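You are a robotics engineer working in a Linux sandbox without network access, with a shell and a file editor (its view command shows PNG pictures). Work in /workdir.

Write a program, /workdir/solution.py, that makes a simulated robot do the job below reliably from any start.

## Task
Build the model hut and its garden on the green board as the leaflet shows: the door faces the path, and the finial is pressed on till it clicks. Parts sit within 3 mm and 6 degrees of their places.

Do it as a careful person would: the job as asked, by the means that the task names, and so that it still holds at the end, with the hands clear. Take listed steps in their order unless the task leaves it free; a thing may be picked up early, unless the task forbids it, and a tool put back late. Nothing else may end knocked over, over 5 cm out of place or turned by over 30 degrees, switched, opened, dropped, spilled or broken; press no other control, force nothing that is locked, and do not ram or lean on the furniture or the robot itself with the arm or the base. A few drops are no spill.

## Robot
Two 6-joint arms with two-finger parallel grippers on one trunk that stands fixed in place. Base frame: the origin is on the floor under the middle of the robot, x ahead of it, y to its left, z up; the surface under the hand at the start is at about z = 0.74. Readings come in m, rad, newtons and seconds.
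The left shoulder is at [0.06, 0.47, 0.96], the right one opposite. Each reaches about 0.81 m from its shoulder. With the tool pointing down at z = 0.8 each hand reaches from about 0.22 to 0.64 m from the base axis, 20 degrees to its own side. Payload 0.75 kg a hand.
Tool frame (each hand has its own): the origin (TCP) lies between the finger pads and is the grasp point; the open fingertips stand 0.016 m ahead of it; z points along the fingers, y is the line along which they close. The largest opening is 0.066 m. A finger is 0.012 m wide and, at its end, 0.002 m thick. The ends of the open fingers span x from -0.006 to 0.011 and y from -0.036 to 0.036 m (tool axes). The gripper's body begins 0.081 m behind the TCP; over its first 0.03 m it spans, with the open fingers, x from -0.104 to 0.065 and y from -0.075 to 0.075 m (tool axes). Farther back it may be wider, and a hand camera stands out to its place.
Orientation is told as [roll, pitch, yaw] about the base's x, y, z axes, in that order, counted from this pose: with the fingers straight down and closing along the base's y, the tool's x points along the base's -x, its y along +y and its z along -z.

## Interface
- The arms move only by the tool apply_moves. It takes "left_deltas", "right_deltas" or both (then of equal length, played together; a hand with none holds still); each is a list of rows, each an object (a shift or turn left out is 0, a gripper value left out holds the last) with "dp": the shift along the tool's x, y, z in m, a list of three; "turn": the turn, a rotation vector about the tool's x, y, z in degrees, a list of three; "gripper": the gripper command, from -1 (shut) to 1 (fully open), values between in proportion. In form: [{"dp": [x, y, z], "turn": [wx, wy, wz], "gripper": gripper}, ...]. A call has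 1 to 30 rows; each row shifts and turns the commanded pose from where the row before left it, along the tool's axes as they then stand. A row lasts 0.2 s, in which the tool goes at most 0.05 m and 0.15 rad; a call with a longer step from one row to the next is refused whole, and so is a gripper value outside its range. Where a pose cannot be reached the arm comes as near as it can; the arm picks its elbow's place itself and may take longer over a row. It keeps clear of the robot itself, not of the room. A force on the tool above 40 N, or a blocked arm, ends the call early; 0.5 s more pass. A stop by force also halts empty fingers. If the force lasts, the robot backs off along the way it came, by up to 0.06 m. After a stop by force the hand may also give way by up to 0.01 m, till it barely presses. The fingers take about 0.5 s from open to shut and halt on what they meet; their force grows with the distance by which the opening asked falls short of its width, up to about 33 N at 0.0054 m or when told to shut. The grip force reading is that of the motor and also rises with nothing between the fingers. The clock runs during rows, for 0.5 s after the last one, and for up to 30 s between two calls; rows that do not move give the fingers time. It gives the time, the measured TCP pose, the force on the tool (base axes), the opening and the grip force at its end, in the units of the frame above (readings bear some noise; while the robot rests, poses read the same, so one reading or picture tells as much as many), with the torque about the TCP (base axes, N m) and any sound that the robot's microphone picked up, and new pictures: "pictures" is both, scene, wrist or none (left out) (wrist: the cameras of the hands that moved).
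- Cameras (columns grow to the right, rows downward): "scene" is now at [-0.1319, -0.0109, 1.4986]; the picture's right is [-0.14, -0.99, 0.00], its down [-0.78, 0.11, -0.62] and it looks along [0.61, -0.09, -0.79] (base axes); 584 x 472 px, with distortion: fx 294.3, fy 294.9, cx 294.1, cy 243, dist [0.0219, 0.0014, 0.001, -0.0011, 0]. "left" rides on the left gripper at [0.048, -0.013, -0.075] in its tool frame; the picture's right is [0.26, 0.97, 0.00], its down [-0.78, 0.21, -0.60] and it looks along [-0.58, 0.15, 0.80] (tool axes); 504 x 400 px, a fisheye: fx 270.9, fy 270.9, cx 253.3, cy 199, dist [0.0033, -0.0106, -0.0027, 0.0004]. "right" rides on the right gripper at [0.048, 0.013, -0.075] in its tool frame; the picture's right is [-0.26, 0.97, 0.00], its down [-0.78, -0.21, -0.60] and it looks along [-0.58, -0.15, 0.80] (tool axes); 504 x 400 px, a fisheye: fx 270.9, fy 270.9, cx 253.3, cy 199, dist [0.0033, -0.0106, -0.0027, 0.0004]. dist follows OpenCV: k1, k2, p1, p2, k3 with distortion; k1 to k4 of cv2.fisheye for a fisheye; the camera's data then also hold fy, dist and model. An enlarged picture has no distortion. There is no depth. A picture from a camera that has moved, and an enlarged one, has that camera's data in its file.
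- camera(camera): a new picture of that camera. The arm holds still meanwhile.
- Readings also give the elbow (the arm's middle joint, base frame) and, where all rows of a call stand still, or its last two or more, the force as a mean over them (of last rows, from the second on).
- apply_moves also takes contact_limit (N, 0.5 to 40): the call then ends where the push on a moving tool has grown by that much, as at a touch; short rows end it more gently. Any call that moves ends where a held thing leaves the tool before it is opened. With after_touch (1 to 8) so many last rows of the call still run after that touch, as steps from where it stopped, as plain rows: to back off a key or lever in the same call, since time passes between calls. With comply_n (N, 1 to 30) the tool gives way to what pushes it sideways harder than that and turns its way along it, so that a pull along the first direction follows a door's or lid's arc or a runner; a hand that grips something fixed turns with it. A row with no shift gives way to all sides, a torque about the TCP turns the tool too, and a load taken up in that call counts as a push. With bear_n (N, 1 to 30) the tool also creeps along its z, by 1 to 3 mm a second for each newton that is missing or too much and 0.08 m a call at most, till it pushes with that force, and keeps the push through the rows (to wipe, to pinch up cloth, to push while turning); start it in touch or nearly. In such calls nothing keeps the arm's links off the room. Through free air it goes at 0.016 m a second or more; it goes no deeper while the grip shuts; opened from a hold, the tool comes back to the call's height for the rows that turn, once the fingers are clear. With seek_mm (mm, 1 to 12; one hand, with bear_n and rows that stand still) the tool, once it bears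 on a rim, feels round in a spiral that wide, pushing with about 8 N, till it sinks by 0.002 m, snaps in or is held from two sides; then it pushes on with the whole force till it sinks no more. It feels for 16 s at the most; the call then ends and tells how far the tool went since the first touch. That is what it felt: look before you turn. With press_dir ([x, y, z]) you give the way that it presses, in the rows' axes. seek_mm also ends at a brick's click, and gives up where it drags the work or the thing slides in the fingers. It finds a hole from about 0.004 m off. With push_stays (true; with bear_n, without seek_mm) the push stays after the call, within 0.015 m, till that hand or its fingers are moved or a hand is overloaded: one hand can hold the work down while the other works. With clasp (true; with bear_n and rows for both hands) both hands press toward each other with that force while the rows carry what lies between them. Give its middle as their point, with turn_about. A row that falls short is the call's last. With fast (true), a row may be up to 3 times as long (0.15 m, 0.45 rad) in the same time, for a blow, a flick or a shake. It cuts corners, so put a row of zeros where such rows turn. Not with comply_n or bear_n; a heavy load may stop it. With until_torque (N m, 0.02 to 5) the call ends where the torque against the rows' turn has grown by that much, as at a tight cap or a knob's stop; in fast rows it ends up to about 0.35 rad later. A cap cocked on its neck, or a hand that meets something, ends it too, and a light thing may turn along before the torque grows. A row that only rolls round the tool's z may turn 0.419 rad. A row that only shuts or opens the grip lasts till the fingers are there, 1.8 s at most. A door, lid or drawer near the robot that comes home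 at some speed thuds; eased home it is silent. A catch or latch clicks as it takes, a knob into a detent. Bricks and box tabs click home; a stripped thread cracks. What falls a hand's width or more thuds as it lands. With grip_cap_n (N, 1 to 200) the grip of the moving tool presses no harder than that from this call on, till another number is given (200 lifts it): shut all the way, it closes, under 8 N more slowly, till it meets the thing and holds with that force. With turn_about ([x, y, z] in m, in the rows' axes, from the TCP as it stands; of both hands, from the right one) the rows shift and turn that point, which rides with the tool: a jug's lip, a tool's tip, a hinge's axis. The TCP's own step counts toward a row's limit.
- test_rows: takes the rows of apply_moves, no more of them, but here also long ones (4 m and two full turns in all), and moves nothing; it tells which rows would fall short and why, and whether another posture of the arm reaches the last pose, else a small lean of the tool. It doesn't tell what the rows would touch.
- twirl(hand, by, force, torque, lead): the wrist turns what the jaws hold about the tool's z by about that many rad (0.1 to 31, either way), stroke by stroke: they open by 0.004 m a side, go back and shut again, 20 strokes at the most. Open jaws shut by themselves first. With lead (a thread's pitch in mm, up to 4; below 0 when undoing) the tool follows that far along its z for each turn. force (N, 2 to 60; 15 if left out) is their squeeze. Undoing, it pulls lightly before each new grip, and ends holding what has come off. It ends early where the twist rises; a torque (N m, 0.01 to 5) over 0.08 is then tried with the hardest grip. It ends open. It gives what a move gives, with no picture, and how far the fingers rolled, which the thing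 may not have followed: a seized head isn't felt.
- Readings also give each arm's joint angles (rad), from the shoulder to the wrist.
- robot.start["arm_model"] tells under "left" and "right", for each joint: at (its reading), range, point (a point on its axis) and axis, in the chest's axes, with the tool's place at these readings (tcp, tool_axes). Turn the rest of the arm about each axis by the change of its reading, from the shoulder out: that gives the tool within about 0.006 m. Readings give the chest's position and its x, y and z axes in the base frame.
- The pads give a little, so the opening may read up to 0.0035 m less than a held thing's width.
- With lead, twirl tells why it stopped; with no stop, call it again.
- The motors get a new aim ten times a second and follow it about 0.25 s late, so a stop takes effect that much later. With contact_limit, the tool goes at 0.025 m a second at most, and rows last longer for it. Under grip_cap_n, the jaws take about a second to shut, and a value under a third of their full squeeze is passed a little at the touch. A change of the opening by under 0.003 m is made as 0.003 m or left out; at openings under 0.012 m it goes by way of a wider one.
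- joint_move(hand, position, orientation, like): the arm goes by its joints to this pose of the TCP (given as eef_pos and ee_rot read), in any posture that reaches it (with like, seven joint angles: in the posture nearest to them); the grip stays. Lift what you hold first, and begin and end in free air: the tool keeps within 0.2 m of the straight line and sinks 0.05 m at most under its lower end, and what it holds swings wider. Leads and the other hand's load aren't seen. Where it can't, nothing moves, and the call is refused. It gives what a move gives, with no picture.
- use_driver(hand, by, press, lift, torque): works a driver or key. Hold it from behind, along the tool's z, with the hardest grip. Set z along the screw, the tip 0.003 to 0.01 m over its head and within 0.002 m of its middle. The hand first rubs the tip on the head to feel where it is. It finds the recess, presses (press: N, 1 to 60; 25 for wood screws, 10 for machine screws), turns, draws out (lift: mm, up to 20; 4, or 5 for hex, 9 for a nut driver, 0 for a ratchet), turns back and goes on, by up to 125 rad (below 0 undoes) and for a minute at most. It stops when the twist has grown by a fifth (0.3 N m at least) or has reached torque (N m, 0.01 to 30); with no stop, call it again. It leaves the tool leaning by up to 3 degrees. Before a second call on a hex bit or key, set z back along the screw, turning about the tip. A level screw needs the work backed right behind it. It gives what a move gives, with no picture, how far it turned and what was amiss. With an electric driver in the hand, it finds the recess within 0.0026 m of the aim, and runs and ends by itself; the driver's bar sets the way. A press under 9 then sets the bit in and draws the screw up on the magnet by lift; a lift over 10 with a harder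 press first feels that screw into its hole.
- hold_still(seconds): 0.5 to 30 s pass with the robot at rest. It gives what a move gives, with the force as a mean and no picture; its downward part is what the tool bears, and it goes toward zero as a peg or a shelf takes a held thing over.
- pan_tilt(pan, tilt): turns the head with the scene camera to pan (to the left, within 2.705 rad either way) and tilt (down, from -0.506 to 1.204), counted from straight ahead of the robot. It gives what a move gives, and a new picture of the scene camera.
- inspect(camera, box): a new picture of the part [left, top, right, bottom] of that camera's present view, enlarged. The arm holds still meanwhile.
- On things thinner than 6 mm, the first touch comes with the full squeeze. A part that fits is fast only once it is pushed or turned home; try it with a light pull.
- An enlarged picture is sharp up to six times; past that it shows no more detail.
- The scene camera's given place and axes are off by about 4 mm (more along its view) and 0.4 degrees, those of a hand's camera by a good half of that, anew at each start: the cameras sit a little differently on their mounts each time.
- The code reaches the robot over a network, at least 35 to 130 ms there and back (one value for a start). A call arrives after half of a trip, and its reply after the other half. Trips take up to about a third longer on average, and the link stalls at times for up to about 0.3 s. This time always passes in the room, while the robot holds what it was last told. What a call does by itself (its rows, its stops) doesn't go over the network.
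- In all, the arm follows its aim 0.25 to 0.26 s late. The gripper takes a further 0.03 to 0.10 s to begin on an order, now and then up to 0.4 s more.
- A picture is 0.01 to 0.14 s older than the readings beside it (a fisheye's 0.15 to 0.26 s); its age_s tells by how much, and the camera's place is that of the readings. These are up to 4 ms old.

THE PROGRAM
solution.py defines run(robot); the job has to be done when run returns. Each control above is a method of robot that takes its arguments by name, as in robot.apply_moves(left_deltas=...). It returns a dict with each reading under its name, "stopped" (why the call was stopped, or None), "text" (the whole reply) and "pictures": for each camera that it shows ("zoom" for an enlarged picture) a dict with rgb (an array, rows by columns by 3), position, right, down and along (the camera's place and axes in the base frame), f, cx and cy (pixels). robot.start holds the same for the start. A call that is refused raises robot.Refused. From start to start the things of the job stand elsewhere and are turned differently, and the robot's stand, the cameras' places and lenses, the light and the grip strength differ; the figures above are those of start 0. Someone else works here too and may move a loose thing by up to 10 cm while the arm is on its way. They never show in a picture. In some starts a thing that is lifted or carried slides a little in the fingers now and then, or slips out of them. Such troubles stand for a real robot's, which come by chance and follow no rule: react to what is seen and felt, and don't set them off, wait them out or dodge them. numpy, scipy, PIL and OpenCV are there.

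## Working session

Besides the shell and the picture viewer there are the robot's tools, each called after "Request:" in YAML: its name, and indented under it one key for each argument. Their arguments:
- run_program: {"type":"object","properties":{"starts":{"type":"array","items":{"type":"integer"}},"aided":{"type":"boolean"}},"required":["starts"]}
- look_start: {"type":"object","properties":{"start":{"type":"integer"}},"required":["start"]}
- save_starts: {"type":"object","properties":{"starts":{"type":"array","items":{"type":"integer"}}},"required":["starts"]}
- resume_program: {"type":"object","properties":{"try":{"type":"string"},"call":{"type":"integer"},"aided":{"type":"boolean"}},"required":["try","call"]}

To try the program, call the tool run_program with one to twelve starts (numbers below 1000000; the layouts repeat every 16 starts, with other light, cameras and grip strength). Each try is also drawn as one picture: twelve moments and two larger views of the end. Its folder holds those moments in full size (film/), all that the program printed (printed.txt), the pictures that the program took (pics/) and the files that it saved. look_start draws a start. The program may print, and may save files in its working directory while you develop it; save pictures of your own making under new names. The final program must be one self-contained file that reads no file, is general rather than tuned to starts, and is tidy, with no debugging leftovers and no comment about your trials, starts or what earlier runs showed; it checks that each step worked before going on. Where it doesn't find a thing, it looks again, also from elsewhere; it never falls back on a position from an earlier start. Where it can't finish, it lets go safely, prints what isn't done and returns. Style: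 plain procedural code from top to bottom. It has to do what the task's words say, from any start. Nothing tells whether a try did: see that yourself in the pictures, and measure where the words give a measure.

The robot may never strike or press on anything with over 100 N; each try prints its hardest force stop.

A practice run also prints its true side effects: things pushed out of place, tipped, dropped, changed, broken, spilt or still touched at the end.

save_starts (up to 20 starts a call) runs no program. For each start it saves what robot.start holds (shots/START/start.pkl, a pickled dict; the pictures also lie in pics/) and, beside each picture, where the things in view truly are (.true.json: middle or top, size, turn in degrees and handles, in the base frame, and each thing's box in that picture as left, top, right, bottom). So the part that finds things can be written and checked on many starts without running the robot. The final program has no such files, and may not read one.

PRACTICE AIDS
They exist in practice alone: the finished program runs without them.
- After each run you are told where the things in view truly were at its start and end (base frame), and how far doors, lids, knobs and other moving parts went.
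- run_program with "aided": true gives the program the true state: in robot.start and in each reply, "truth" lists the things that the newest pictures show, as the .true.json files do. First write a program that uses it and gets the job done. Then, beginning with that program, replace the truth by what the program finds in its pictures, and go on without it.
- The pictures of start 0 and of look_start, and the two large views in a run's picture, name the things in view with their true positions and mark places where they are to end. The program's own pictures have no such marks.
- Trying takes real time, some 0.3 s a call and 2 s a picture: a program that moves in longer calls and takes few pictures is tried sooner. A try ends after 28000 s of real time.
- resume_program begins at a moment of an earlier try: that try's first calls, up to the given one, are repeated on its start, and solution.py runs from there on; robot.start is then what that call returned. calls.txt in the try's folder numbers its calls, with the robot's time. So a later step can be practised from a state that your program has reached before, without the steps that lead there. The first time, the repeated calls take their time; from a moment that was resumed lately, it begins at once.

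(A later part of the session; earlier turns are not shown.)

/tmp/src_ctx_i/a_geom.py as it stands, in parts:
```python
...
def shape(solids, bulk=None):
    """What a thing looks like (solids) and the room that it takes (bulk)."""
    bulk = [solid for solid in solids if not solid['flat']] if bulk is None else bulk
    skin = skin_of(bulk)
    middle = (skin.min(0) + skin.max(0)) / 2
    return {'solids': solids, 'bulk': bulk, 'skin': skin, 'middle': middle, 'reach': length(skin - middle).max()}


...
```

Request:
run_program:
  starts: [4000,4001,4002,4003,4004,4005,4006,4007,4008,4009,4010,4011]

```text
start 4000: the program ran to its end; ended at 1853 s after 1357 calls; force stops 0; side effects: none; picture: runs/047_start4000/film.png
truly, at the start (base frame, m): green garden board middle [0.44, -0.047, 0.75], turned -86.0 degrees; grooved corner post middle [0.52, 0.345, 0.784], turned -90.0 degrees; grooved corner post middle [0.52, 0.285, 0.784], turned -90.0 degrees; grooved corner post middle [0.52, 0.225, 0.784], turned -90.0 degrees; grooved corner post middle [0.52, 0.165, 0.784], turned -90.0 degrees; plain wall panel middle [0.455, 0.2, 0.779], turned -90.0 degrees; window wall panel middle [0.39, 0.31, 0.779], turned -90.0 degrees; window wall panel middle [0.455, 0.31, 0.779], turned -90.0 degrees; door wall panel middle [0.39, 0.2, 0.779], turned -90.0 degrees; large roof tier middle [0.476, -0.301, 0.765], turned -83.0 degrees; medium roof tier middle [0.312, -0.317, 0.761], turned -83.0 degrees; small roof tier middle [0.296, -0.456, 0.763], turned -83.0 degrees; tree trunk middle [0.538, -0.434, 0.791], turned -83.0 degrees; wide tree crown middle [0.406, -0.452, 0.756], turned -83.0 degrees; small tree crown middle [0.482, -0.441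, 0.758], turned -83.0 degrees; rain barrel middle [0.27, 0.31, 0.765], turned -90.0 degrees
truly, at the end (base frame, m): green garden board middle [0.44, -0.047, 0.75], turned -86.0 degrees; grooved corner post middle [0.427, 0.025, 0.79], turned -86.0 degrees; grooved corner post middle [0.503, 0.03, 0.79], turned 3.0 degrees; grooved corner post middle [0.432, -0.051, 0.79], turned -86.0 degrees; grooved corner post middle [0.508, -0.046, 0.79], turned -176.0 degrees; window wall panel middle [0.471, -0.049, 0.795], turned 4.0 degrees; door wall panel middle [0.429, -0.014, 0.795], turned -86.0 degrees; large roof tier middle [0.467, -0.01, 0.843], turned 169.0 degrees; medium roof tier middle [0.467, -0.011, 0.867], turned 163.0 degrees; small roof tier middle [0.467, -0.011, 0.889], turned -144.0 degrees; tree trunk middle [0.497, -0.134, 0.797], turned -87.0 degrees; wide tree crown middle [0.497, -0.134, 0.817], turned -71.0 degrees; small tree crown middle [0.497, -0.134, 0.843], turned 109.0 degrees; rain barrel middle [0.422, -0.115, 0.771], turned 94.0 degrees; picket fence middle [0.355, 0.04, 0.771], turned 94.0 degrees; picket fence middle [0.362, -0.077, 0.771], turned 94.0 degrees
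The hut and its garden are built.

start 4001: the program ran to its end; ended at 2041 s after 1418 calls; force stops 0; side effects: none; picture: runs/047_start4001/film.png
truly, at the start (base frame, m): green garden board middle [0.452, 0.008, 0.75], turned -8.0 degrees; grooved corner post middle [0.52, 0.395, 0.784], turned -90.0 degrees; grooved corner post middle [0.52, 0.335, 0.784], turned -90.0 degrees; grooved corner post middle [0.52, 0.275, 0.784], turned -90.0 degrees; grooved corner post middle [0.52, 0.215, 0.784], turned -90.0 degrees; plain wall panel middle [0.455, 0.25, 0.779], turned -90.0 degrees; window wall panel middle [0.39, 0.36, 0.779], turned -90.0 degrees; window wall panel middle [0.455, 0.36, 0.779], turned -90.0 degrees; door wall panel middle [0.39, 0.25, 0.779], turned -90.0 degrees; large roof tier middle [0.485, -0.231, 0.765], turned -93.0 degrees; medium roof tier middle [0.32, -0.217, 0.761], turned -93.0 degrees; small roof tier middle [0.28, -0.352, 0.763], turned -93.0 degrees; tree trunk middle [0.523, -0.373, 0.791], turned -93.0 degrees; wide tree crown middle [0.39, -0.367, 0.756], turned -93.0 degrees; small tree crown middle [0.466, -0.37, 0.758], turned -93.0 degrees; rain barrel middle [0.27, 0.36, 0.765], turned -90.0 degrees
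truly, at the end (base frame, m): green garden board middle [0.452, 0.008, 0.75], turned -8.0 degrees; grooved corner post middle [0.379, 0.01, 0.79], turned -98.0 degrees; grooved corner post middle [0.39, 0.086, 0.79], turned -98.0 degrees; grooved corner post middle [0.454, 0.0, 0.79], turned -9.0 degrees; window wall panel middle [0.384, 0.048, 0.795], turned -99.0 degrees; door wall panel middle [0.417, 0.005, 0.795], turned -8.0 degrees; large roof tier middle [0.422, 0.043, 0.843], turned 157.0 degrees; medium roof tier middle [0.422, 0.043, 0.867], turned 142.0 degrees; small roof tier middle [0.422, 0.043, 0.889], turned 157.0 degrees; tree trunk middle [0.548, 0.047, 0.797], turned -8.0 degrees; wide tree crown middle [0.548, 0.047, 0.817], turned -53.0 degrees; small tree crown middle [0.548, 0.047, 0.843], turned 24.0 degrees; rain barrel middle [0.514, -0.023, 0.771], turned -139.0 degrees; picket fence middle [0.35, -0.059, 0.771], turned -8.0 degrees; picket fence middle [0.465, -0.075, 0.771], turned 172.0 degrees; picket fence middle [0.532, -0.085, 0.771], turned -8.0 degrees
The hut and its garden are built.

start 4002: the program ran to its end; ended at 1564 s after 1135 calls; force stops 0; side effects: none; picture: runs/047_start4002/film.png
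truly, at the start (base frame, m): green garden board middle [0.43, 0.054, 0.75], turned -85.0 degrees; grooved corner post middle [0.52, 0.445, 0.784], turned -90.0 degrees; grooved corner post middle [0.52, 0.385, 0.784], turned -90.0 degrees; grooved corner post middle [0.52, 0.325, 0.784], turned -90.0 degrees; grooved corner post middle [0.52, 0.265, 0.784], turned -90.0 degrees; plain wall panel middle [0.455, 0.3, 0.779], turned -90.0 degrees; window wall panel middle [0.39, 0.41, 0.779], turned -90.0 degrees; window wall panel middle [0.455, 0.41, 0.779], turned -90.0 degrees; door wall panel middle [0.39, 0.3, 0.779], turned -90.0 degrees; large roof tier middle [0.508, -0.203, 0.765], turned -94.0 degrees; medium roof tier middle [0.343, -0.188, 0.761], turned -94.0 degrees; small roof tier middle [0.302, -0.322, 0.763], turned -94.0 degrees; tree trunk middle [0.544, -0.346, 0.791], turned -94.0 degrees; wide tree crown middle [0.411, -0.339, 0.756], turned -94.0 degrees; small tree crown middle [0.487, -0.342, 0.758], turned -94.0 degrees; rain barrel middle [0.27, 0.41, 0.765], turned -90.0 degrees
truly, at the end (base frame, m): green garden board middle [0.43, 0.054, 0.75], turned -85.0 degrees; grooved corner post middle [0.416, 0.127, 0.79], turned -175.0 degrees; grooved corner post middle [0.422, 0.05, 0.79], turned -85.0 degrees; grooved corner post middle [0.498, 0.057, 0.79], turned 95.0 degrees; window wall panel middle [0.461, 0.054, 0.795], turned 4.0 degrees; door wall panel middle [0.418, 0.088, 0.795], turned -85.0 degrees; large roof tier middle [0.457, 0.092, 0.843], turned -178.0 degrees; medium roof tier middle [0.457, 0.092, 0.867], turned 170.0 degrees; small roof tier middle [0.457, 0.092, 0.889], turned -178.0 degrees; tree trunk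 middle [0.488, -0.031, 0.797], turned -101.0 degrees; wide tree crown middle [0.488, -0.031, 0.817], turned -175.0 degrees; small tree crown middle [0.488, -0.031, 0.843], turned 154.0 degrees; rain barrel middle [0.413, -0.013, 0.771], turned 80.0 degrees; picket fence middle [0.343, 0.139, 0.771], turned 95.0 degrees; picket fence middle [0.352, 0.023, 0.771], turned 95.0 degrees; picket fence middle [0.357, -0.043, 0.771], turned -85.0 degrees
The hut and its garden are built.

start 4003: the program ran to its end; ended at 1691 s after 1204 calls; force stops 0; side effects: none; picture: runs/047_start4003/film.png
truly, at the start (base frame, m): green garden board middle [0.376, -0.059, 0.75], turned -87.0 degrees; grooved corner post middle [0.52, 0.345, 0.784], turned -90.0 degrees; grooved corner post middle [0.52, 0.285, 0.784], turned -90.0 degrees; grooved corner post middle [0.52, 0.225, 0.784], turned -90.0 degrees; grooved corner post middle [0.52, 0.165, 0.784], turned -90.0 degrees; plain wall panel middle [0.455, 0.2, 0.779], turned -90.0 degrees; window wall panel middle [0.39, 0.31, 0.779], turned -90.0 degrees; window wall panel middle [0.455, 0.31, 0.779], turned -90.0 degrees; door wall panel middle [0.39, 0.2, 0.779], turned -90.0 degrees; large roof tier middle [0.485, -0.3, 0.765], turned -90.0 degrees; medium roof tier middle [0.32, -0.295, 0.761], turned -90.0 degrees; small roof tier middle [0.287, -0.431, 0.763], turned -90.0 degrees; tree trunk middle [0.53, -0.44, 0.791], turned -90.0 degrees; wide tree crown middle [0.397, -0.441, 0.756], turned -90.0 degrees; small tree crown middle [0.473, -0.44, 0.758], turned -90.0 degrees; rain barrel middle [0.27, 0.31, 0.765], turned -90.0 degrees
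truly, at the end (base frame, m): green garden board middle [0.376, -0.059, 0.75], turned -87.0 degrees; grooved corner post middle [0.365, 0.014, 0.79], turned -88.0 degrees; grooved corner post middle [0.44, 0.017, 0.79], turned 92.0 degrees; grooved corner post middle [0.368, -0.062, 0.79], turned 3.0 degrees; grooved corner post middle [0.445, -0.059, 0.79], turned -87.0 degrees; window wall panel middle [0.407, -0.06, 0.795], turned 1.0 degrees; door wall panel middle [0.366, -0.024, 0.795], turned -88.0 degrees; large roof tier middle [0.403, -0.023, 0.843], turned -134.0 degrees; medium roof tier middle [0.403, -0.023, 0.867], turned -148.0 degrees; small roof tier middle [0.403, -0.023, 0.889], turned 137.0 degrees; tree trunk middle [0.432, -0.146, 0.797], turned -102.0 degrees; wide tree crown middle [0.431, -0.147, 0.817], turned -88.0 degrees; small tree crown middle [0.432, -0.147, 0.843], turned -87.0 degrees; rain barrel middle [0.357, -0.126, 0.771], turned 91.0 degrees; picket fence middle [0.292, 0.03, 0.771], turned 93.0 degrees; picket fence middle [0.298, -0.088, 0.771], turned 93.0 degrees
The hut and its garden are built.

start 4004: the program ran to its end; ended at 1590 s after 1161 calls; force stops 0; side effects: none; picture: runs/047_start4004/film.png
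truly, at the start (base frame, m): green garden board middle [0.426, 0.034, 0.75], turned -85.0 degrees; grooved corner post middle [0.52, 0.445, 0.784], turned -90.0 degrees; grooved corner post middle [0.52, 0.385, 0.784], turned -90.0 degrees; grooved corner post middle [0.52, 0.325, 0.784], turned -90.0 degrees; grooved corner post middle [0.52, 0.265, 0.784], turned -90.0 degrees; plain wall panel middle [0.455, 0.3, 0.779], turned -90.0 degrees; window wall panel middle [0.39, 0.41, 0.779], turned -90.0 degrees; window wall panel middle [0.455, 0.41, 0.779], turned -90.0 degrees; door wall panel middle [0.39, 0.3, 0.779], turned -90.0 degrees; large roof tier middle [0.498, -0.203, 0.765], turned -91.0 degrees; medium roof tier middle [0.333, -0.196, 0.761], turned -91.0 degrees; small roof tier middle [0.299, -0.332, 0.763], turned -91.0 degrees; tree trunk middle [0.542, -0.343, 0.791], turned -91.0 degrees; wide tree crown middle [0.409, -0.343, 0.756], turned -91.0 degrees; small tree crown middle [0.485, -0.343, 0.758], turned -91.0 degrees; rain barrel middle [0.27, 0.41, 0.765], turned -90.0 degrees
truly, at the end (base frame, m): green garden board middle [0.426, 0.034, 0.75], turned -85.0 degrees; grooved corner post middle [0.412, 0.106, 0.79], turned -175.0 degrees; grooved corner post middle [0.418, 0.03, 0.79], turned -85.0 degrees; grooved corner post middle [0.494, 0.036, 0.79], turned 95.0 degrees; window wall panel middle [0.456, 0.034, 0.795], turned 4.0 degrees; door wall panel middle [0.415, 0.068, 0.795], turned -85.0 degrees; large roof tier middle [0.454, 0.071, 0.843], turned -176.0 degrees; medium roof tier middle [0.453, 0.072, 0.867], turned 154.0 degrees; small roof tier middle [0.452, 0.071, 0.889], turned -160.0 degrees; tree trunk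 middle [0.485, -0.051, 0.797], turned -100.0 degrees; wide tree crown middle [0.485, -0.051, 0.817], turned -160.0 degrees; small tree crown middle [0.485, -0.051, 0.843], turned 155.0 degrees; rain barrel middle [0.409, -0.034, 0.771], turned 50.0 degrees; picket fence middle [0.338, 0.12, 0.771], turned -85.0 degrees; picket fence middle [0.348, 0.002, 0.771], turned 95.0 degrees; picket fence middle [0.354, -0.065, 0.771], turned -85.0 degrees
The hut and its garden are built.

start 4005: the program ran to its end; ended at 1571 s after 1134 calls; force stops 0; side effects: none; picture: runs/047_start4005/film.png
truly, at the start (base frame, m): green garden board middle [0.44, 0.065, 0.75], turned -180.0 degrees; grooved corner post middle [0.52, 0.445, 0.784], turned -90.0 degrees; grooved corner post middle [0.52, 0.385, 0.784], turned -90.0 degrees; grooved corner post middle [0.52, 0.325, 0.784], turned -90.0 degrees; grooved corner post middle [0.52, 0.265, 0.784], turned -90.0 degrees; plain wall panel middle [0.455, 0.3, 0.779], turned -90.0 degrees; window wall panel middle [0.39, 0.41, 0.779], turned -90.0 degrees; window wall panel middle [0.455, 0.41, 0.779], turned -90.0 degrees; door wall panel middle [0.39, 0.3, 0.779], turned -90.0 degrees; large roof tier middle [0.51, -0.216, 0.765], turned -98.0 degrees; medium roof tier middle [0.347, -0.188, 0.761], turned -98.0 degrees; small roof tier middle [0.295, -0.317, 0.763], turned -98.0 degrees; tree trunk middle [0.534, -0.361, 0.791], turned -98.0 degrees; wide tree crown middle [0.402, -0.343, 0.756], turned -98.0 degrees; small tree crown middle [0.478, -0.353, 0.758], turned -98.0 degrees; rain barrel middle [0.27, 0.41, 0.765], turned -90.0 degrees
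truly, at the end (base frame, m): green garden board middle [0.441, 0.064, 0.75], turned -180.0 degrees; grooved corner post middle [0.514, -0.004, 0.79], turned 0.0 degrees; grooved corner post middle [0.438, 0.072, 0.79], turned -91.0 degrees; grooved corner post middle [0.438, -0.003, 0.79], turned 0.0 degrees; plain wall panel middle [0.476, -0.004, 0.795], turned 0.0 degrees; window wall panel middle [0.438, 0.034, 0.795], turned -90.0 degrees; door wall panel middle [0.476, 0.073, 0.795], turned -180.0 degrees; large roof tier middle [0.476, 0.036, 0.843], turned 168.0 degrees; medium roof tier middle [0.476, 0.036, 0.867], turned 162.0 degrees; small roof tier middle [0.477, 0.035, 0.889], turned -161.0 degrees; tree trunk middle [0.351, 0.012, 0.797], turned -90.0 degrees; wide tree crown middle [0.35, 0.012, 0.817], turned 112.0 degrees; small tree crown middle [0.351, 0.013, 0.843], turned 120.0 degrees; rain barrel middle [0.375, 0.087, 0.771], turned 15.0 degrees; picket fence middle [0.532, 0.144, 0.771], turned 0.0 degrees; picket fence middle [0.416, 0.144, 0.771], turned 0.0 degrees
The hut and its garden are built.

start 4006: the program ran to its end; ended at 1672 s after 1236 calls; force stops 0; side effects: none; picture: runs/047_start4006/film.png
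truly, at the start (base frame, m): green garden board middle [0.447, 0.038, 0.75], turned -175.0 degrees; grooved corner post middle [0.62, 0.395, 0.784], turned -90.0 degrees; grooved corner post middle [0.62, 0.335, 0.784], turned -90.0 degrees; grooved corner post middle [0.62, 0.275, 0.784], turned -90.0 degrees; grooved corner post middle [0.62, 0.215, 0.784], turned -90.0 degrees; plain wall panel middle [0.555, 0.25, 0.779], turned -90.0 degrees; window wall panel middle [0.49, 0.36, 0.779], turned -90.0 degrees; window wall panel middle [0.555, 0.36, 0.779], turned -90.0 degrees; door wall panel middle [0.49, 0.25, 0.779], turned -90.0 degrees; large roof tier middle [0.597, -0.267, 0.765], turned -96.0 degrees; medium roof tier middle [0.433, -0.246, 0.761], turned -96.0 degrees; small roof tier middle [0.387, -0.378, 0.763], turned -96.0 degrees; tree trunk middle [0.628, -0.411, 0.791], turned -96.0 degrees; wide tree crown middle [0.495, -0.399, 0.756], turned -96.0 degrees; small tree crown middle [0.571, -0.406, 0.758], turned -96.0 degrees; rain barrel middle [0.37, 0.36, 0.765], turned -90.0 degrees
truly, at the end (base frame, m): green garden board middle [0.447, 0.038, 0.75], turned -175.0 degrees; grooved corner post middle [0.525, -0.024, 0.79], turned -86.0 degrees; grooved corner post middle [0.444, 0.046, 0.79], turned -85.0 degrees; grooved corner post middle [0.449, -0.03, 0.79], turned -175.0 degrees; plain wall panel middle [0.488, -0.027, 0.795], turned -175.0 degrees; window wall panel middle [0.447, 0.008, 0.795], turned -85.0 degrees; door wall panel middle [0.481, 0.049, 0.795], turned -175.0 degrees; large roof tier middle [0.485, 0.011, 0.843], turned -116.0 degrees; medium roof tier middle [0.485, 0.012, 0.867], turned -176.0 degrees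; small roof tier middle [0.485, 0.011, 0.889], turned -175.0 degrees; tree trunk middle [0.361, -0.021, 0.797], turned -85.0 degrees; wide tree crown middle [0.361, -0.021, 0.817], turned 109.0 degrees; small tree crown middle [0.361, -0.022, 0.843], turned -71.0 degrees; rain barrel middle [0.38, 0.054, 0.771], turned 5.0 degrees; picket fence middle [0.532, 0.125, 0.771], turned 5.0 degrees; picket fence middle [0.415, 0.116, 0.771], turned 5.0 degrees
The hut and its garden are built.

start 4007: the program ran to its end; ended at 1694 s after 1208 calls; force stops 0; side effects: none; picture: runs/047_start4007/film.png
truly, at the start (base frame, m): green garden board middle [0.507, 0.002, 0.75], turned -89.0 degrees; grooved corner post middle [0.62, 0.395, 0.784], turned -90.0 degrees; grooved corner post middle [0.62, 0.335, 0.784], turned -90.0 degrees; grooved corner post middle [0.62, 0.275, 0.784], turned -90.0 degrees; grooved corner post middle [0.62, 0.215, 0.784], turned -90.0 degrees; plain wall panel middle [0.555, 0.25, 0.779], turned -90.0 degrees; window wall panel middle [0.49, 0.36, 0.779], turned -90.0 degrees; window wall panel middle [0.555, 0.36, 0.779], turned -90.0 degrees; door wall panel middle [0.49, 0.25, 0.779], turned -90.0 degrees; large roof tier middle [0.596, -0.268, 0.765], turned -97.0 degrees; medium roof tier middle [0.433, -0.244, 0.761], turned -97.0 degrees; small roof tier middle [0.385, -0.376, 0.763], turned -97.0 degrees; tree trunk middle [0.625, -0.412, 0.791], turned -97.0 degrees; wide tree crown middle [0.493, -0.398, 0.756], turned -97.0 degrees; small tree crown middle [0.568, -0.406, 0.758], turned -97.0 degrees; rain barrel middle [0.37, 0.36, 0.765], turned -90.0 degrees
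truly, at the end (base frame, m): green garden board middle [0.48, 0.01, 0.75], turned -86.0 degrees; grooved corner post middle [0.468, 0.083, 0.79], turned -86.0 degrees; grooved corner post middle [0.543, 0.088, 0.79], turned -86.0 degrees; grooved corner post middle [0.472, 0.007, 0.79], turned -176.0 degrees; grooved corner post middle [0.548, 0.012, 0.79], turned -86.0 degrees; window wall panel middle [0.51, 0.009, 0.795], turned 3.0 degrees; door wall panel middle [0.47, 0.045, 0.795], turned -87.0 degrees; large roof tier middle [0.508, 0.048, 0.843], turned -132.0 degrees; medium roof tier middle [0.507, 0.048, 0.867], turned -177.0 degrees; small roof tier middle [0.507, 0.048, 0.889], turned 169.0 degrees; tree trunk middle [0.538, -0.076, 0.797], turned 33.0 degrees; wide tree crown middle [0.538, -0.076, 0.817], turned -177.0 degrees; small tree crown middle [0.538, -0.077, 0.843], turned 153.0 degrees; rain barrel middle [0.463, -0.058, 0.771], turned -96.0 degrees; picket fence middle [0.395, 0.097, 0.771], turned -86.0 degrees; picket fence middle [0.402, -0.02, 0.771], turned 94.0 degrees
The hut and its garden are built.

start 4008: the program ran to its end; ended at 2123 s after 1398 calls; force stops 0; side effects: none; picture: runs/047_start4008/film.png
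truly, at the start (base frame, m): green garden board middle [0.446, 0.058, 0.75], turned -2.0 degrees; grooved corner post middle [0.573, 0.445, 0.784], turned -91.0 degrees; grooved corner post middle [0.573, 0.385, 0.784], turned -91.0 degrees; grooved corner post middle [0.572, 0.325, 0.784], turned -91.0 degrees; grooved corner post middle [0.571, 0.265, 0.784], turned -91.0 degrees; plain wall panel middle [0.506, 0.301, 0.779], turned -91.0 degrees; window wall panel middle [0.443, 0.412, 0.779], turned -91.0 degrees; window wall panel middle [0.508, 0.411, 0.779], turned -91.0 degrees; door wall panel middle [0.441, 0.302, 0.779], turned -91.0 degrees; large roof tier middle [0.555, -0.201, 0.765], turned -101.0 degrees; medium roof tier middle [0.394, -0.163, 0.761], turned -101.0 degrees; small roof tier middle [0.335, -0.29, 0.763], turned -101.0 degrees; tree trunk middle [0.571, -0.347, 0.791], turned -101.0 degrees; wide tree crown middle [0.441, -0.321, 0.756], turned -101.0 degrees; small tree crown middle [0.516, -0.336, 0.758], turned -101.0 degrees; rain barrel middle [0.323, 0.414, 0.765], turned -91.0 degrees
truly, at the end (base frame, m): green garden board middle [0.416, 0.061, 0.75], turned 1.0 degrees; grooved corner post middle [0.344, 0.052, 0.79], turned -179.0 degrees; grooved corner post middle [0.342, 0.129, 0.79], turned -179.0 degrees; grooved corner post middle [0.419, 0.053, 0.79], turned -89.0 degrees; window wall panel middle [0.343, 0.091, 0.795], turned -89.0 degrees; door wall panel middle [0.382, 0.052, 0.795], turned 0.0 degrees; large roof tier middle [0.38, 0.092, 0.843], turned -136.0 degrees; medium roof tier middle [0.381, 0.092, 0.867], turned 169.0 degrees; small roof tier middle [0.381, 0.091, 0.889], turned -134.0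 degrees; tree trunk middle [0.505, 0.114, 0.797], turned -133.0 degrees; wide tree crown middle [0.505, 0.115, 0.817], turned 15.0 degrees; small tree crown middle [0.506, 0.114, 0.843], turned -150.0 degrees; rain barrel middle [0.482, 0.041, 0.771], turned -63.0 degrees; picket fence middle [0.325, -0.02, 0.771], turned 1.0 degrees; picket fence middle [0.442, -0.018, 0.771], turned -179.0 degrees; picket fence middle [0.509, -0.017, 0.771], turned 1.0 degrees
The hut and its garden are built.

start 4009: the program ran to its end; ended at 1888 s after 1392 calls; force stops 0; side effects: none; picture: runs/047_start4009/film.png
truly, at the start (base frame, m): green garden board middle [0.423, -0.109, 0.75], turned -15.0 degrees; grooved corner post middle [0.52, 0.295, 0.784], turned -90.0 degrees; grooved corner post middle [0.52, 0.235, 0.784], turned -90.0 degrees; grooved corner post middle [0.52, 0.175, 0.784], turned -90.0 degrees; grooved corner post middle [0.52, 0.115, 0.784], turned -90.0 degrees; plain wall panel middle [0.455, 0.15, 0.779], turned -90.0 degrees; window wall panel middle [0.39, 0.26, 0.779], turned -90.0 degrees; window wall panel middle [0.455, 0.26, 0.779], turned -90.0 degrees; door wall panel middle [0.39, 0.15, 0.779], turned -90.0 degrees; large roof tier middle [0.479, -0.353, 0.765], turned -80.0 degrees; medium roof tier middle [0.316, -0.377, 0.761], turned -80.0 degrees; small roof tier middle [0.307, -0.516, 0.763], turned -80.0 degrees; tree trunk middle [0.548, -0.482, 0.791], turned -80.0 degrees; wide tree crown middle [0.417, -0.507, 0.756], turned -80.0 degrees; small tree crown middle [0.492, -0.492, 0.758], turned -80.0 degrees; rain barrel middle [0.27, 0.26, 0.765], turned -90.0 degrees
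truly, at the end (base frame, m): green garden board middle [0.423, -0.109, 0.75], turned -15.0 degrees; grooved corner post middle [0.35, -0.098, 0.79], turned -15.0 degrees; grooved corner post middle [0.371, -0.025, 0.79], turned -15.0 degrees; grooved corner post middle [0.424, -0.117, 0.79], turned -105.0 degrees; window wall panel middle [0.361, -0.062, 0.795], turned -106.0 degrees; door wall panel middle [0.387, -0.108, 0.795], turned -14.0 degrees; large roof tier middle [0.397, -0.07, 0.843], turned -93.0 degrees; medium roof tier middle [0.397, -0.07, 0.867], turned -29.0 degrees; small roof tier middle [0.398, -0.071, 0.889], turned 135.0 degrees; tree trunk middle [0.524, -0.082, 0.797], turned -88.0 degrees; wide tree crown middle [0.524, -0.081, 0.817], turned -90.0 degrees; small tree crown middle [0.524, -0.082, 0.843], turned -13.0 degrees; rain barrel middle [0.481, -0.148, 0.771], turned -179.0 degrees; picket fence middle [0.314, -0.163, 0.771], turned -15.0 degrees; picket fence middle [0.427, -0.193, 0.771], turned 165.0 degrees; picket fence middle [0.491, -0.21, 0.771], turned -15.0 degrees
The hut and its garden are built.

start 4010: the program ran to its end; ended at 2078 s after 1464 calls; force stops 0; side effects: none; picture: runs/047_start4010/film.png
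truly, at the start (base frame, m): green garden board middle [0.484, 0.0, 0.75], turned 26.0 degrees; grooved corner post middle [0.57, 0.395, 0.784], turned -90.0 degrees; grooved corner post middle [0.57, 0.335, 0.784], turned -90.0 degrees; grooved corner post middle [0.57, 0.275, 0.784], turned -90.0 degrees; grooved corner post middle [0.57, 0.215, 0.784], turned -90.0 degrees; plain wall panel middle [0.505, 0.25, 0.779], turned -90.0 degrees; window wall panel middle [0.44, 0.36, 0.779], turned -90.0 degrees; window wall panel middle [0.505, 0.36, 0.779], turned -90.0 degrees; door wall panel middle [0.44, 0.25, 0.779], turned -90.0 degrees; large roof tier middle [0.533, -0.247, 0.765], turned -87.0 degrees; medium roof tier middle [0.368, -0.25, 0.761], turned -87.0 degrees; small roof tier middle [0.341, -0.387, 0.763], turned -87.0 degrees; tree trunk middle [0.585, -0.385, 0.791], turned -87.0 degrees; wide tree crown middle [0.452, -0.392, 0.756], turned -87.0 degrees; small tree crown middle [0.528, -0.387, 0.758], turned -87.0 degrees; rain barrel middle [0.32, 0.36, 0.765], turned -90.0 degrees
truly, at the end (base frame, m): green garden board middle [0.456, 0.009, 0.75], turned 6.0 degrees; grooved corner post middle [0.384, -0.007, 0.79], turned -84.0 degrees; grooved corner post middle [0.377, 0.069, 0.79], turned -85.0 degrees; grooved corner post middle [0.46, 0.001, 0.79], turned -84.0 degrees; window wall panel middle [0.38, 0.031, 0.795], turned -84.0 degrees; door wall panel middle [0.423, -0.004, 0.795], turned 6.0 degrees; large roof tier middle [0.418, 0.034, 0.843], turned -130.0 degrees; medium roof tier middle [0.418, 0.035, 0.867], turned -160.0 degrees; small roof tier middle [0.418, 0.036, 0.889], turned 155.0 degrees; tree trunk middle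 [0.54, 0.069, 0.797], turned -24.0 degrees; wide tree crown middle [0.54, 0.069, 0.817], turned 125.0 degrees; small tree crown middle [0.54, 0.069, 0.843], turned -114.0 degrees; rain barrel middle [0.523, -0.007, 0.771], turned -54.0 degrees; picket fence middle [0.373, -0.08, 0.771], turned -174.0 degrees; picket fence middle [0.489, -0.068, 0.771], turned -175.0 degrees; picket fence middle [0.556, -0.062, 0.771], turned 6.0 degrees
The hut and its garden are built.

start 4011: the program ran to its end; ended at 1553 s after 1133 calls; force stops 0; side effects: none; picture: runs/047_start4011/film.png
truly, at the start (base frame, m): green garden board middle [0.412, 0.04, 0.75], turned 161.0 degrees; grooved corner post middle [0.52, 0.445, 0.784], turned -90.0 degrees; grooved corner post middle [0.52, 0.385, 0.784], turned -90.0 degrees; grooved corner post middle [0.52, 0.325, 0.784], turned -90.0 degrees; grooved corner post middle [0.52, 0.265, 0.784], turned -90.0 degrees; plain wall panel middle [0.455, 0.3, 0.779], turned -90.0 degrees; window wall panel middle [0.39, 0.41, 0.779], turned -90.0 degrees; window wall panel middle [0.455, 0.41, 0.779], turned -90.0 degrees; door wall panel middle [0.39, 0.3, 0.779], turned -90.0 degrees; large roof tier middle [0.49, -0.212, 0.765], turned -86.0 degrees; medium roof tier middle [0.325, -0.22, 0.761], turned -86.0 degrees; small roof tier middle [0.303, -0.358, 0.763], turned -86.0 degrees; tree trunk middle [0.546, -0.349, 0.791], turned -86.0 degrees; wide tree crown middle [0.413, -0.36, 0.756], turned -86.0 degrees; small tree crown middle [0.489, -0.353, 0.758], turned -86.0 degrees; rain barrel middle [0.27, 0.41, 0.765], turned -90.0 degrees
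truly, at the end (base frame, m): green garden board middle [0.412, 0.04, 0.75], turned 161.0 degrees; grooved corner post middle [0.46, -0.048, 0.79], turned -18.0 degrees; grooved corner post middle [0.412, 0.049, 0.79], turned 71.0 degrees; grooved corner post middle [0.387, -0.024, 0.79], turned -19.0 degrees; plain wall panel middle [0.424, -0.036, 0.795], turned -18.0 degrees; window wall panel middle [0.399, 0.012, 0.795], turned -108.0 degrees; door wall panel middle [0.447, 0.036, 0.795], turned 161.0 degrees; large roof tier middle [0.436, 0.001, 0.843], turned -154.0 degrees; medium roof tier middle [0.435, 0.001, 0.867], turned 117.0 degrees; small roof tier middle [0.435, 0.001, 0.889], turned -154.0 degrees; tree trunk middle [0.31, 0.019, 0.797], turned 163.0 degrees; wide tree crown middle [0.311, 0.02, 0.817], turned 117.0 degrees; small tree crown middle [0.31, 0.019, 0.843], turned -93.0 degrees; rain barrel middle [0.357, 0.081, 0.771], turned -33.0 degrees; picket fence middle [0.525, 0.086, 0.771], turned -18.0 degrees; picket fence middle [0.414, 0.123, 0.771], turned -19.0 degrees
The hut and its garden are built.
```

```bash
cd /workdir; df -h . | tail -1; ls runs/047_start4000 | head; ls runs/047_start4000/film | head -20; for d in runs/047_*; do echo "== $d: $(wc -l < $d/printed.txt) lines; $(tail -3 $d/printed.txt | tr '\n' '|')"; done; tail -5 runs/047_start4000/calls.txt | cut -c1-300; ls dev
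```

```text
/dev/vda        252G   30G   52G  37% /
calls.txt
film
film.png
pics
printed.txt
solution.py
00_0s.png
01_56s.png
02_101s.png
03_183s.png
04_291s.png
05_443s.png
06_612s.png
07_845s.png
08_1047s.png
09_1291s.png
10_1518s.png
11_1853s.png
== runs/047_start4000: 1 lines; The hut and its garden are built.|
== runs/047_start4001: 1 lines; The hut and its garden are built.|
== runs/047_start4002: 1 lines; The hut and its garden are built.|
== runs/047_start4003: 1 lines; The hut and its garden are built.|
== runs/047_start4004: 1 lines; The hut and its garden are built.|
== runs/047_start4005: 1 lines; The hut and its garden are built.|
== runs/047_start4006: 1 lines; The hut and its garden are built.|
== runs/047_start4007: 1 lines; The hut and its garden are built.|
== runs/047_start4008: 1 lines; The hut and its garden are built.|
== runs/047_start4009: 1 lines; The hut and its garden are built.|
== runs/047_start4010: 1 lines; The hut and its garden are built.|
== runs/047_start4011: 1 lines; The hut and its garden are built.|
1353 1847.9 s apply_moves
1354 1848.0 s camera
1355 1848.0 s inspect
1356 1848.1 s inspect
1357 1852.9 s apply_moves
a1.py
a10.py
a11.py
a12.py
a13.py
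a2.py
a3.py
a4.py
a5.py
a6.py
a7.py
a8.py
a9.py
ba.py
c1.py
dv.py
e10.py
e11.py
e12.py
e13.py
e14.py
e15.py
e16.py
e17.py
e18.py
e2.py
e3.py
e4.py
e5.py
e6.py
e7.py
e8.py
e9.py
e_rel.py
e_res.py
e_sv.py
hooks.py
lint.py
lt.py
m.png
m10.png
m2.png
m8.png
mk.sh
mont.py
p1.py
p10.py
p11.py
p12.py
p2.py
p3.py
p4.py
p5.py
p6.py
p7.py
p8.py
p9.py
par1.pkl
poses.pkl
prof.py
r1.py
r2.py
r3.py
res.sh
s.py
t1.py
t10.py
t11.py
t12.py
t2.py
t20.py
t3.py
t4.py
t5.py
t6.py
t7.py
t8.py
t9.py
tile.py
v.py
xlib.py
```

View /workdir/runs/047_start4000/film.png

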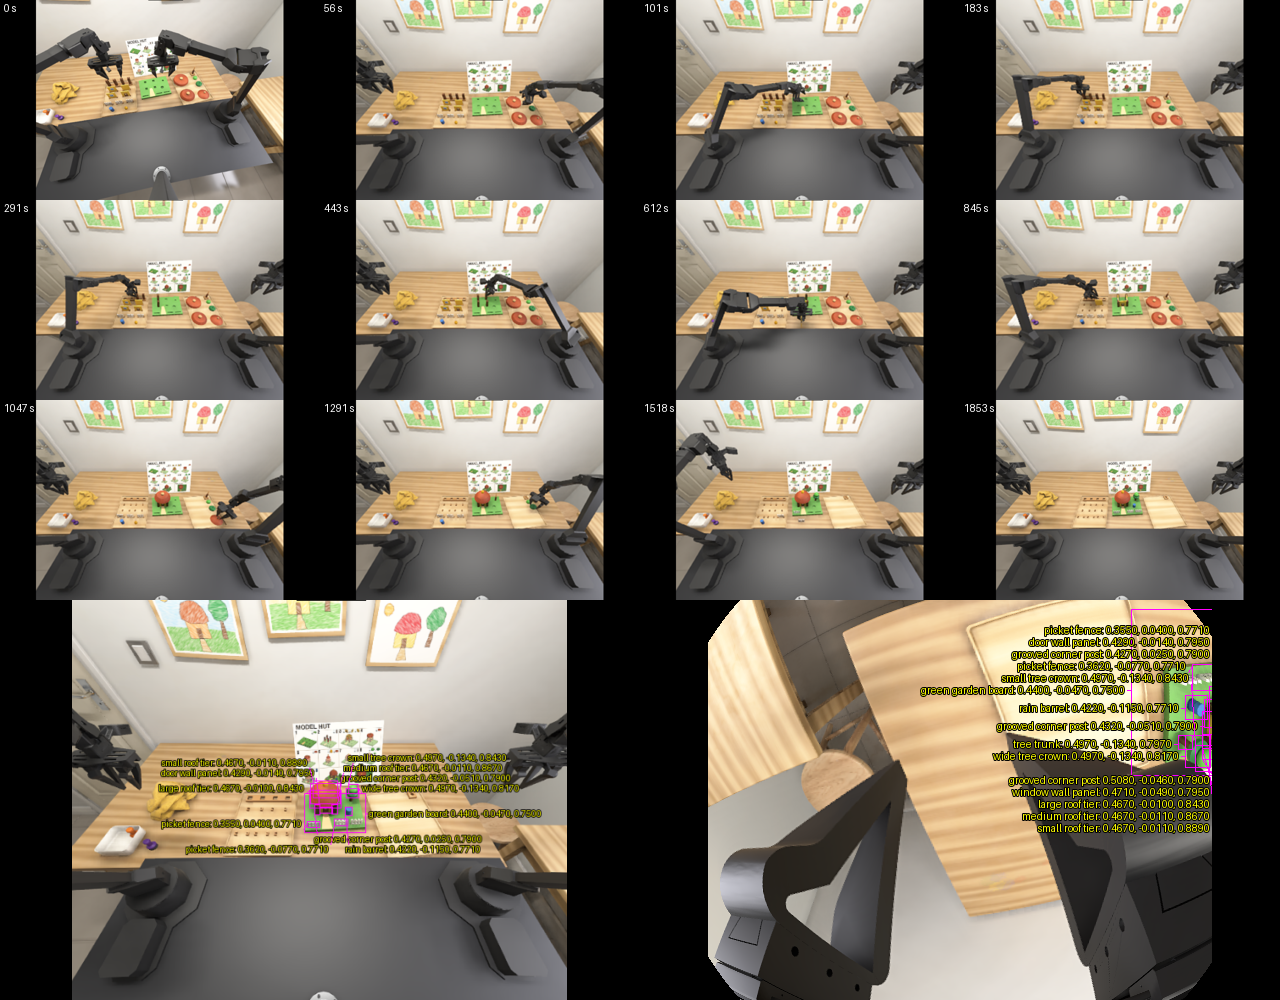

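```bash
cd /workdir; ls runs/047_start4000/pics | tail -8; cat src/z_run.py; cat > dev/end_tiles.py <<'EOF'
import sys,glob,cv2,numpy as np
run=sys.argv[1]; k=int(sys.argv[2])
ims=[]
for d in sorted(glob.glob(f'runs/{run}_*')):
    z=sorted(glob.glob(d+'/pics/*zoom*.png')+glob.glob(d+'/pics/*zoom*.jpg'),key=lambda p:int(p.split('/')[-1].split('_')[0]))
    im=cv2.imread(z[k]); h,w=im.shape[:2]; s=440/max(h,w)
    im=cv2.resize(im,None,fx=s,fy=s,interpolation=cv2.INTER_AREA)
    c=np.zeros((440,440,3),np.uint8); c[:im.shape[0],:im.shape[1]]=im
    cv2.putText(c,d.split('start')[1]+' '+z[k].split('/')[-1][:5],(4,18),0,0.6,(0,0,255),2); ims.append(c)
while len(ims)%4: ims.append(np.zeros_like(ims[0]))
cv2.imwrite('dev/end_%s.png'%run,np.vstack([np.hstack(ims[i:i+4]) for i in range(0,len(ims),4)]))
EOF
python3 dev/end_tiles.py 047 -1
```

```text
986_zoom.json
986_zoom.png
989_right.json
989_right.png
990_zoom.json
990_zoom.png
991_zoom.json
991_zoom.png


# ---------------------------------------------------------------- the job

def next_step(world):
    return next((step for step in world['steps'] if step['part'] is None), None)


def next_part(world, name):
    """A part of this kind that isn't built in yet; one that is already out of its tray comes first."""
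    used = [step['part'] for step in world['steps']]
    parts = [part for part in without(world['parts'], *used) if part['name'] == name]
    parts.sort(key=lambda part: (not part['found'], any(part['parent'] is tray for tray in world['trays'])))
    for part in parts:
        if part['found'] or seek(world, part):
            return part
    return None


def bring(world, step):
    """Moves a part of the step's kind to its seat or, if no hand can do that well, to a spot where it is taken anew."""
    part = next_part(world, step['name'])
    if part is None:
        return False
    target = step
    bound = HARDEST * (1 + 2 * step['failures'])
    cost, arm, grip, width = plan(world, part, placed(part), seat_of(step), step['depth'], bound)
    if cost > EASY:
        gain = 3.0 if part['parent'] is world['board'] else 0.5
        spot, first = plan_via(world, part, seat_of(step), step['depth'], cost - gain)
        if spot is not None:
            target, (cost, arm, grip, width) = stand_at(world, part, spot), first
    if arm is None:
        return False
    done = grasp(world, arm, part, grip, width) and lift(world, arm) and place(world, arm, target)
    for again in (True, False):
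        if not done:
            withdraw(world, arm)
            review(world)
            done = again and holding(arm) and next_step(world) is step and place(world, arm, target)
        if done or arm['holds'] is None:
            break
    if done:
        target['part'] = part
        return True
    if arm['holds'] is not None:
        set_aside(world, arm)
        park(world, arm)
    seek(world, part)
    return False


def build(world):
    """Does the leaflet's steps in their order, as far as they can be done."""
    board, judged = world['board'], np.eye(4)
    while board['found']:
        if next_step(world) is None:
            push_back(world)
            review(world)
        step = next_step(world)
        if step is None or step['failures'] >= 6:
            return
        if astray(board, judged) > 0.025:
            draw_near(world)
            judged = placed(board)
            continue
        step['failures'] += 0.5 if bring(world, step) else 1
        if step['name'] == 'finial' and step['part'] is not None:
            for _ in range(4):
                if 'snap' not in world['sounds']:
                    press(world, step)
                    centre_roofs(world, step)


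def run(robot):
    world = make_world(robot)
    world['steps'] = make_steps(world)
    for arm in world['arms']:
        park(world, arm)
    if survey(world):
        for arm in world['arms'][::-1]:
            calibrate(world, arm)
        build(world)
    for arm in world['arms']:
        park(world, arm)
    missing = [step['name'] for step in world['steps'] if step['part'] is None or not seated(step, step['part'])]
    if 'snap' not in world['sounds']:
        missing.append('click of the finial')
    print('Not done: ' + ', '.join(missing) if missing else 'The hut and its garden are built.')
```

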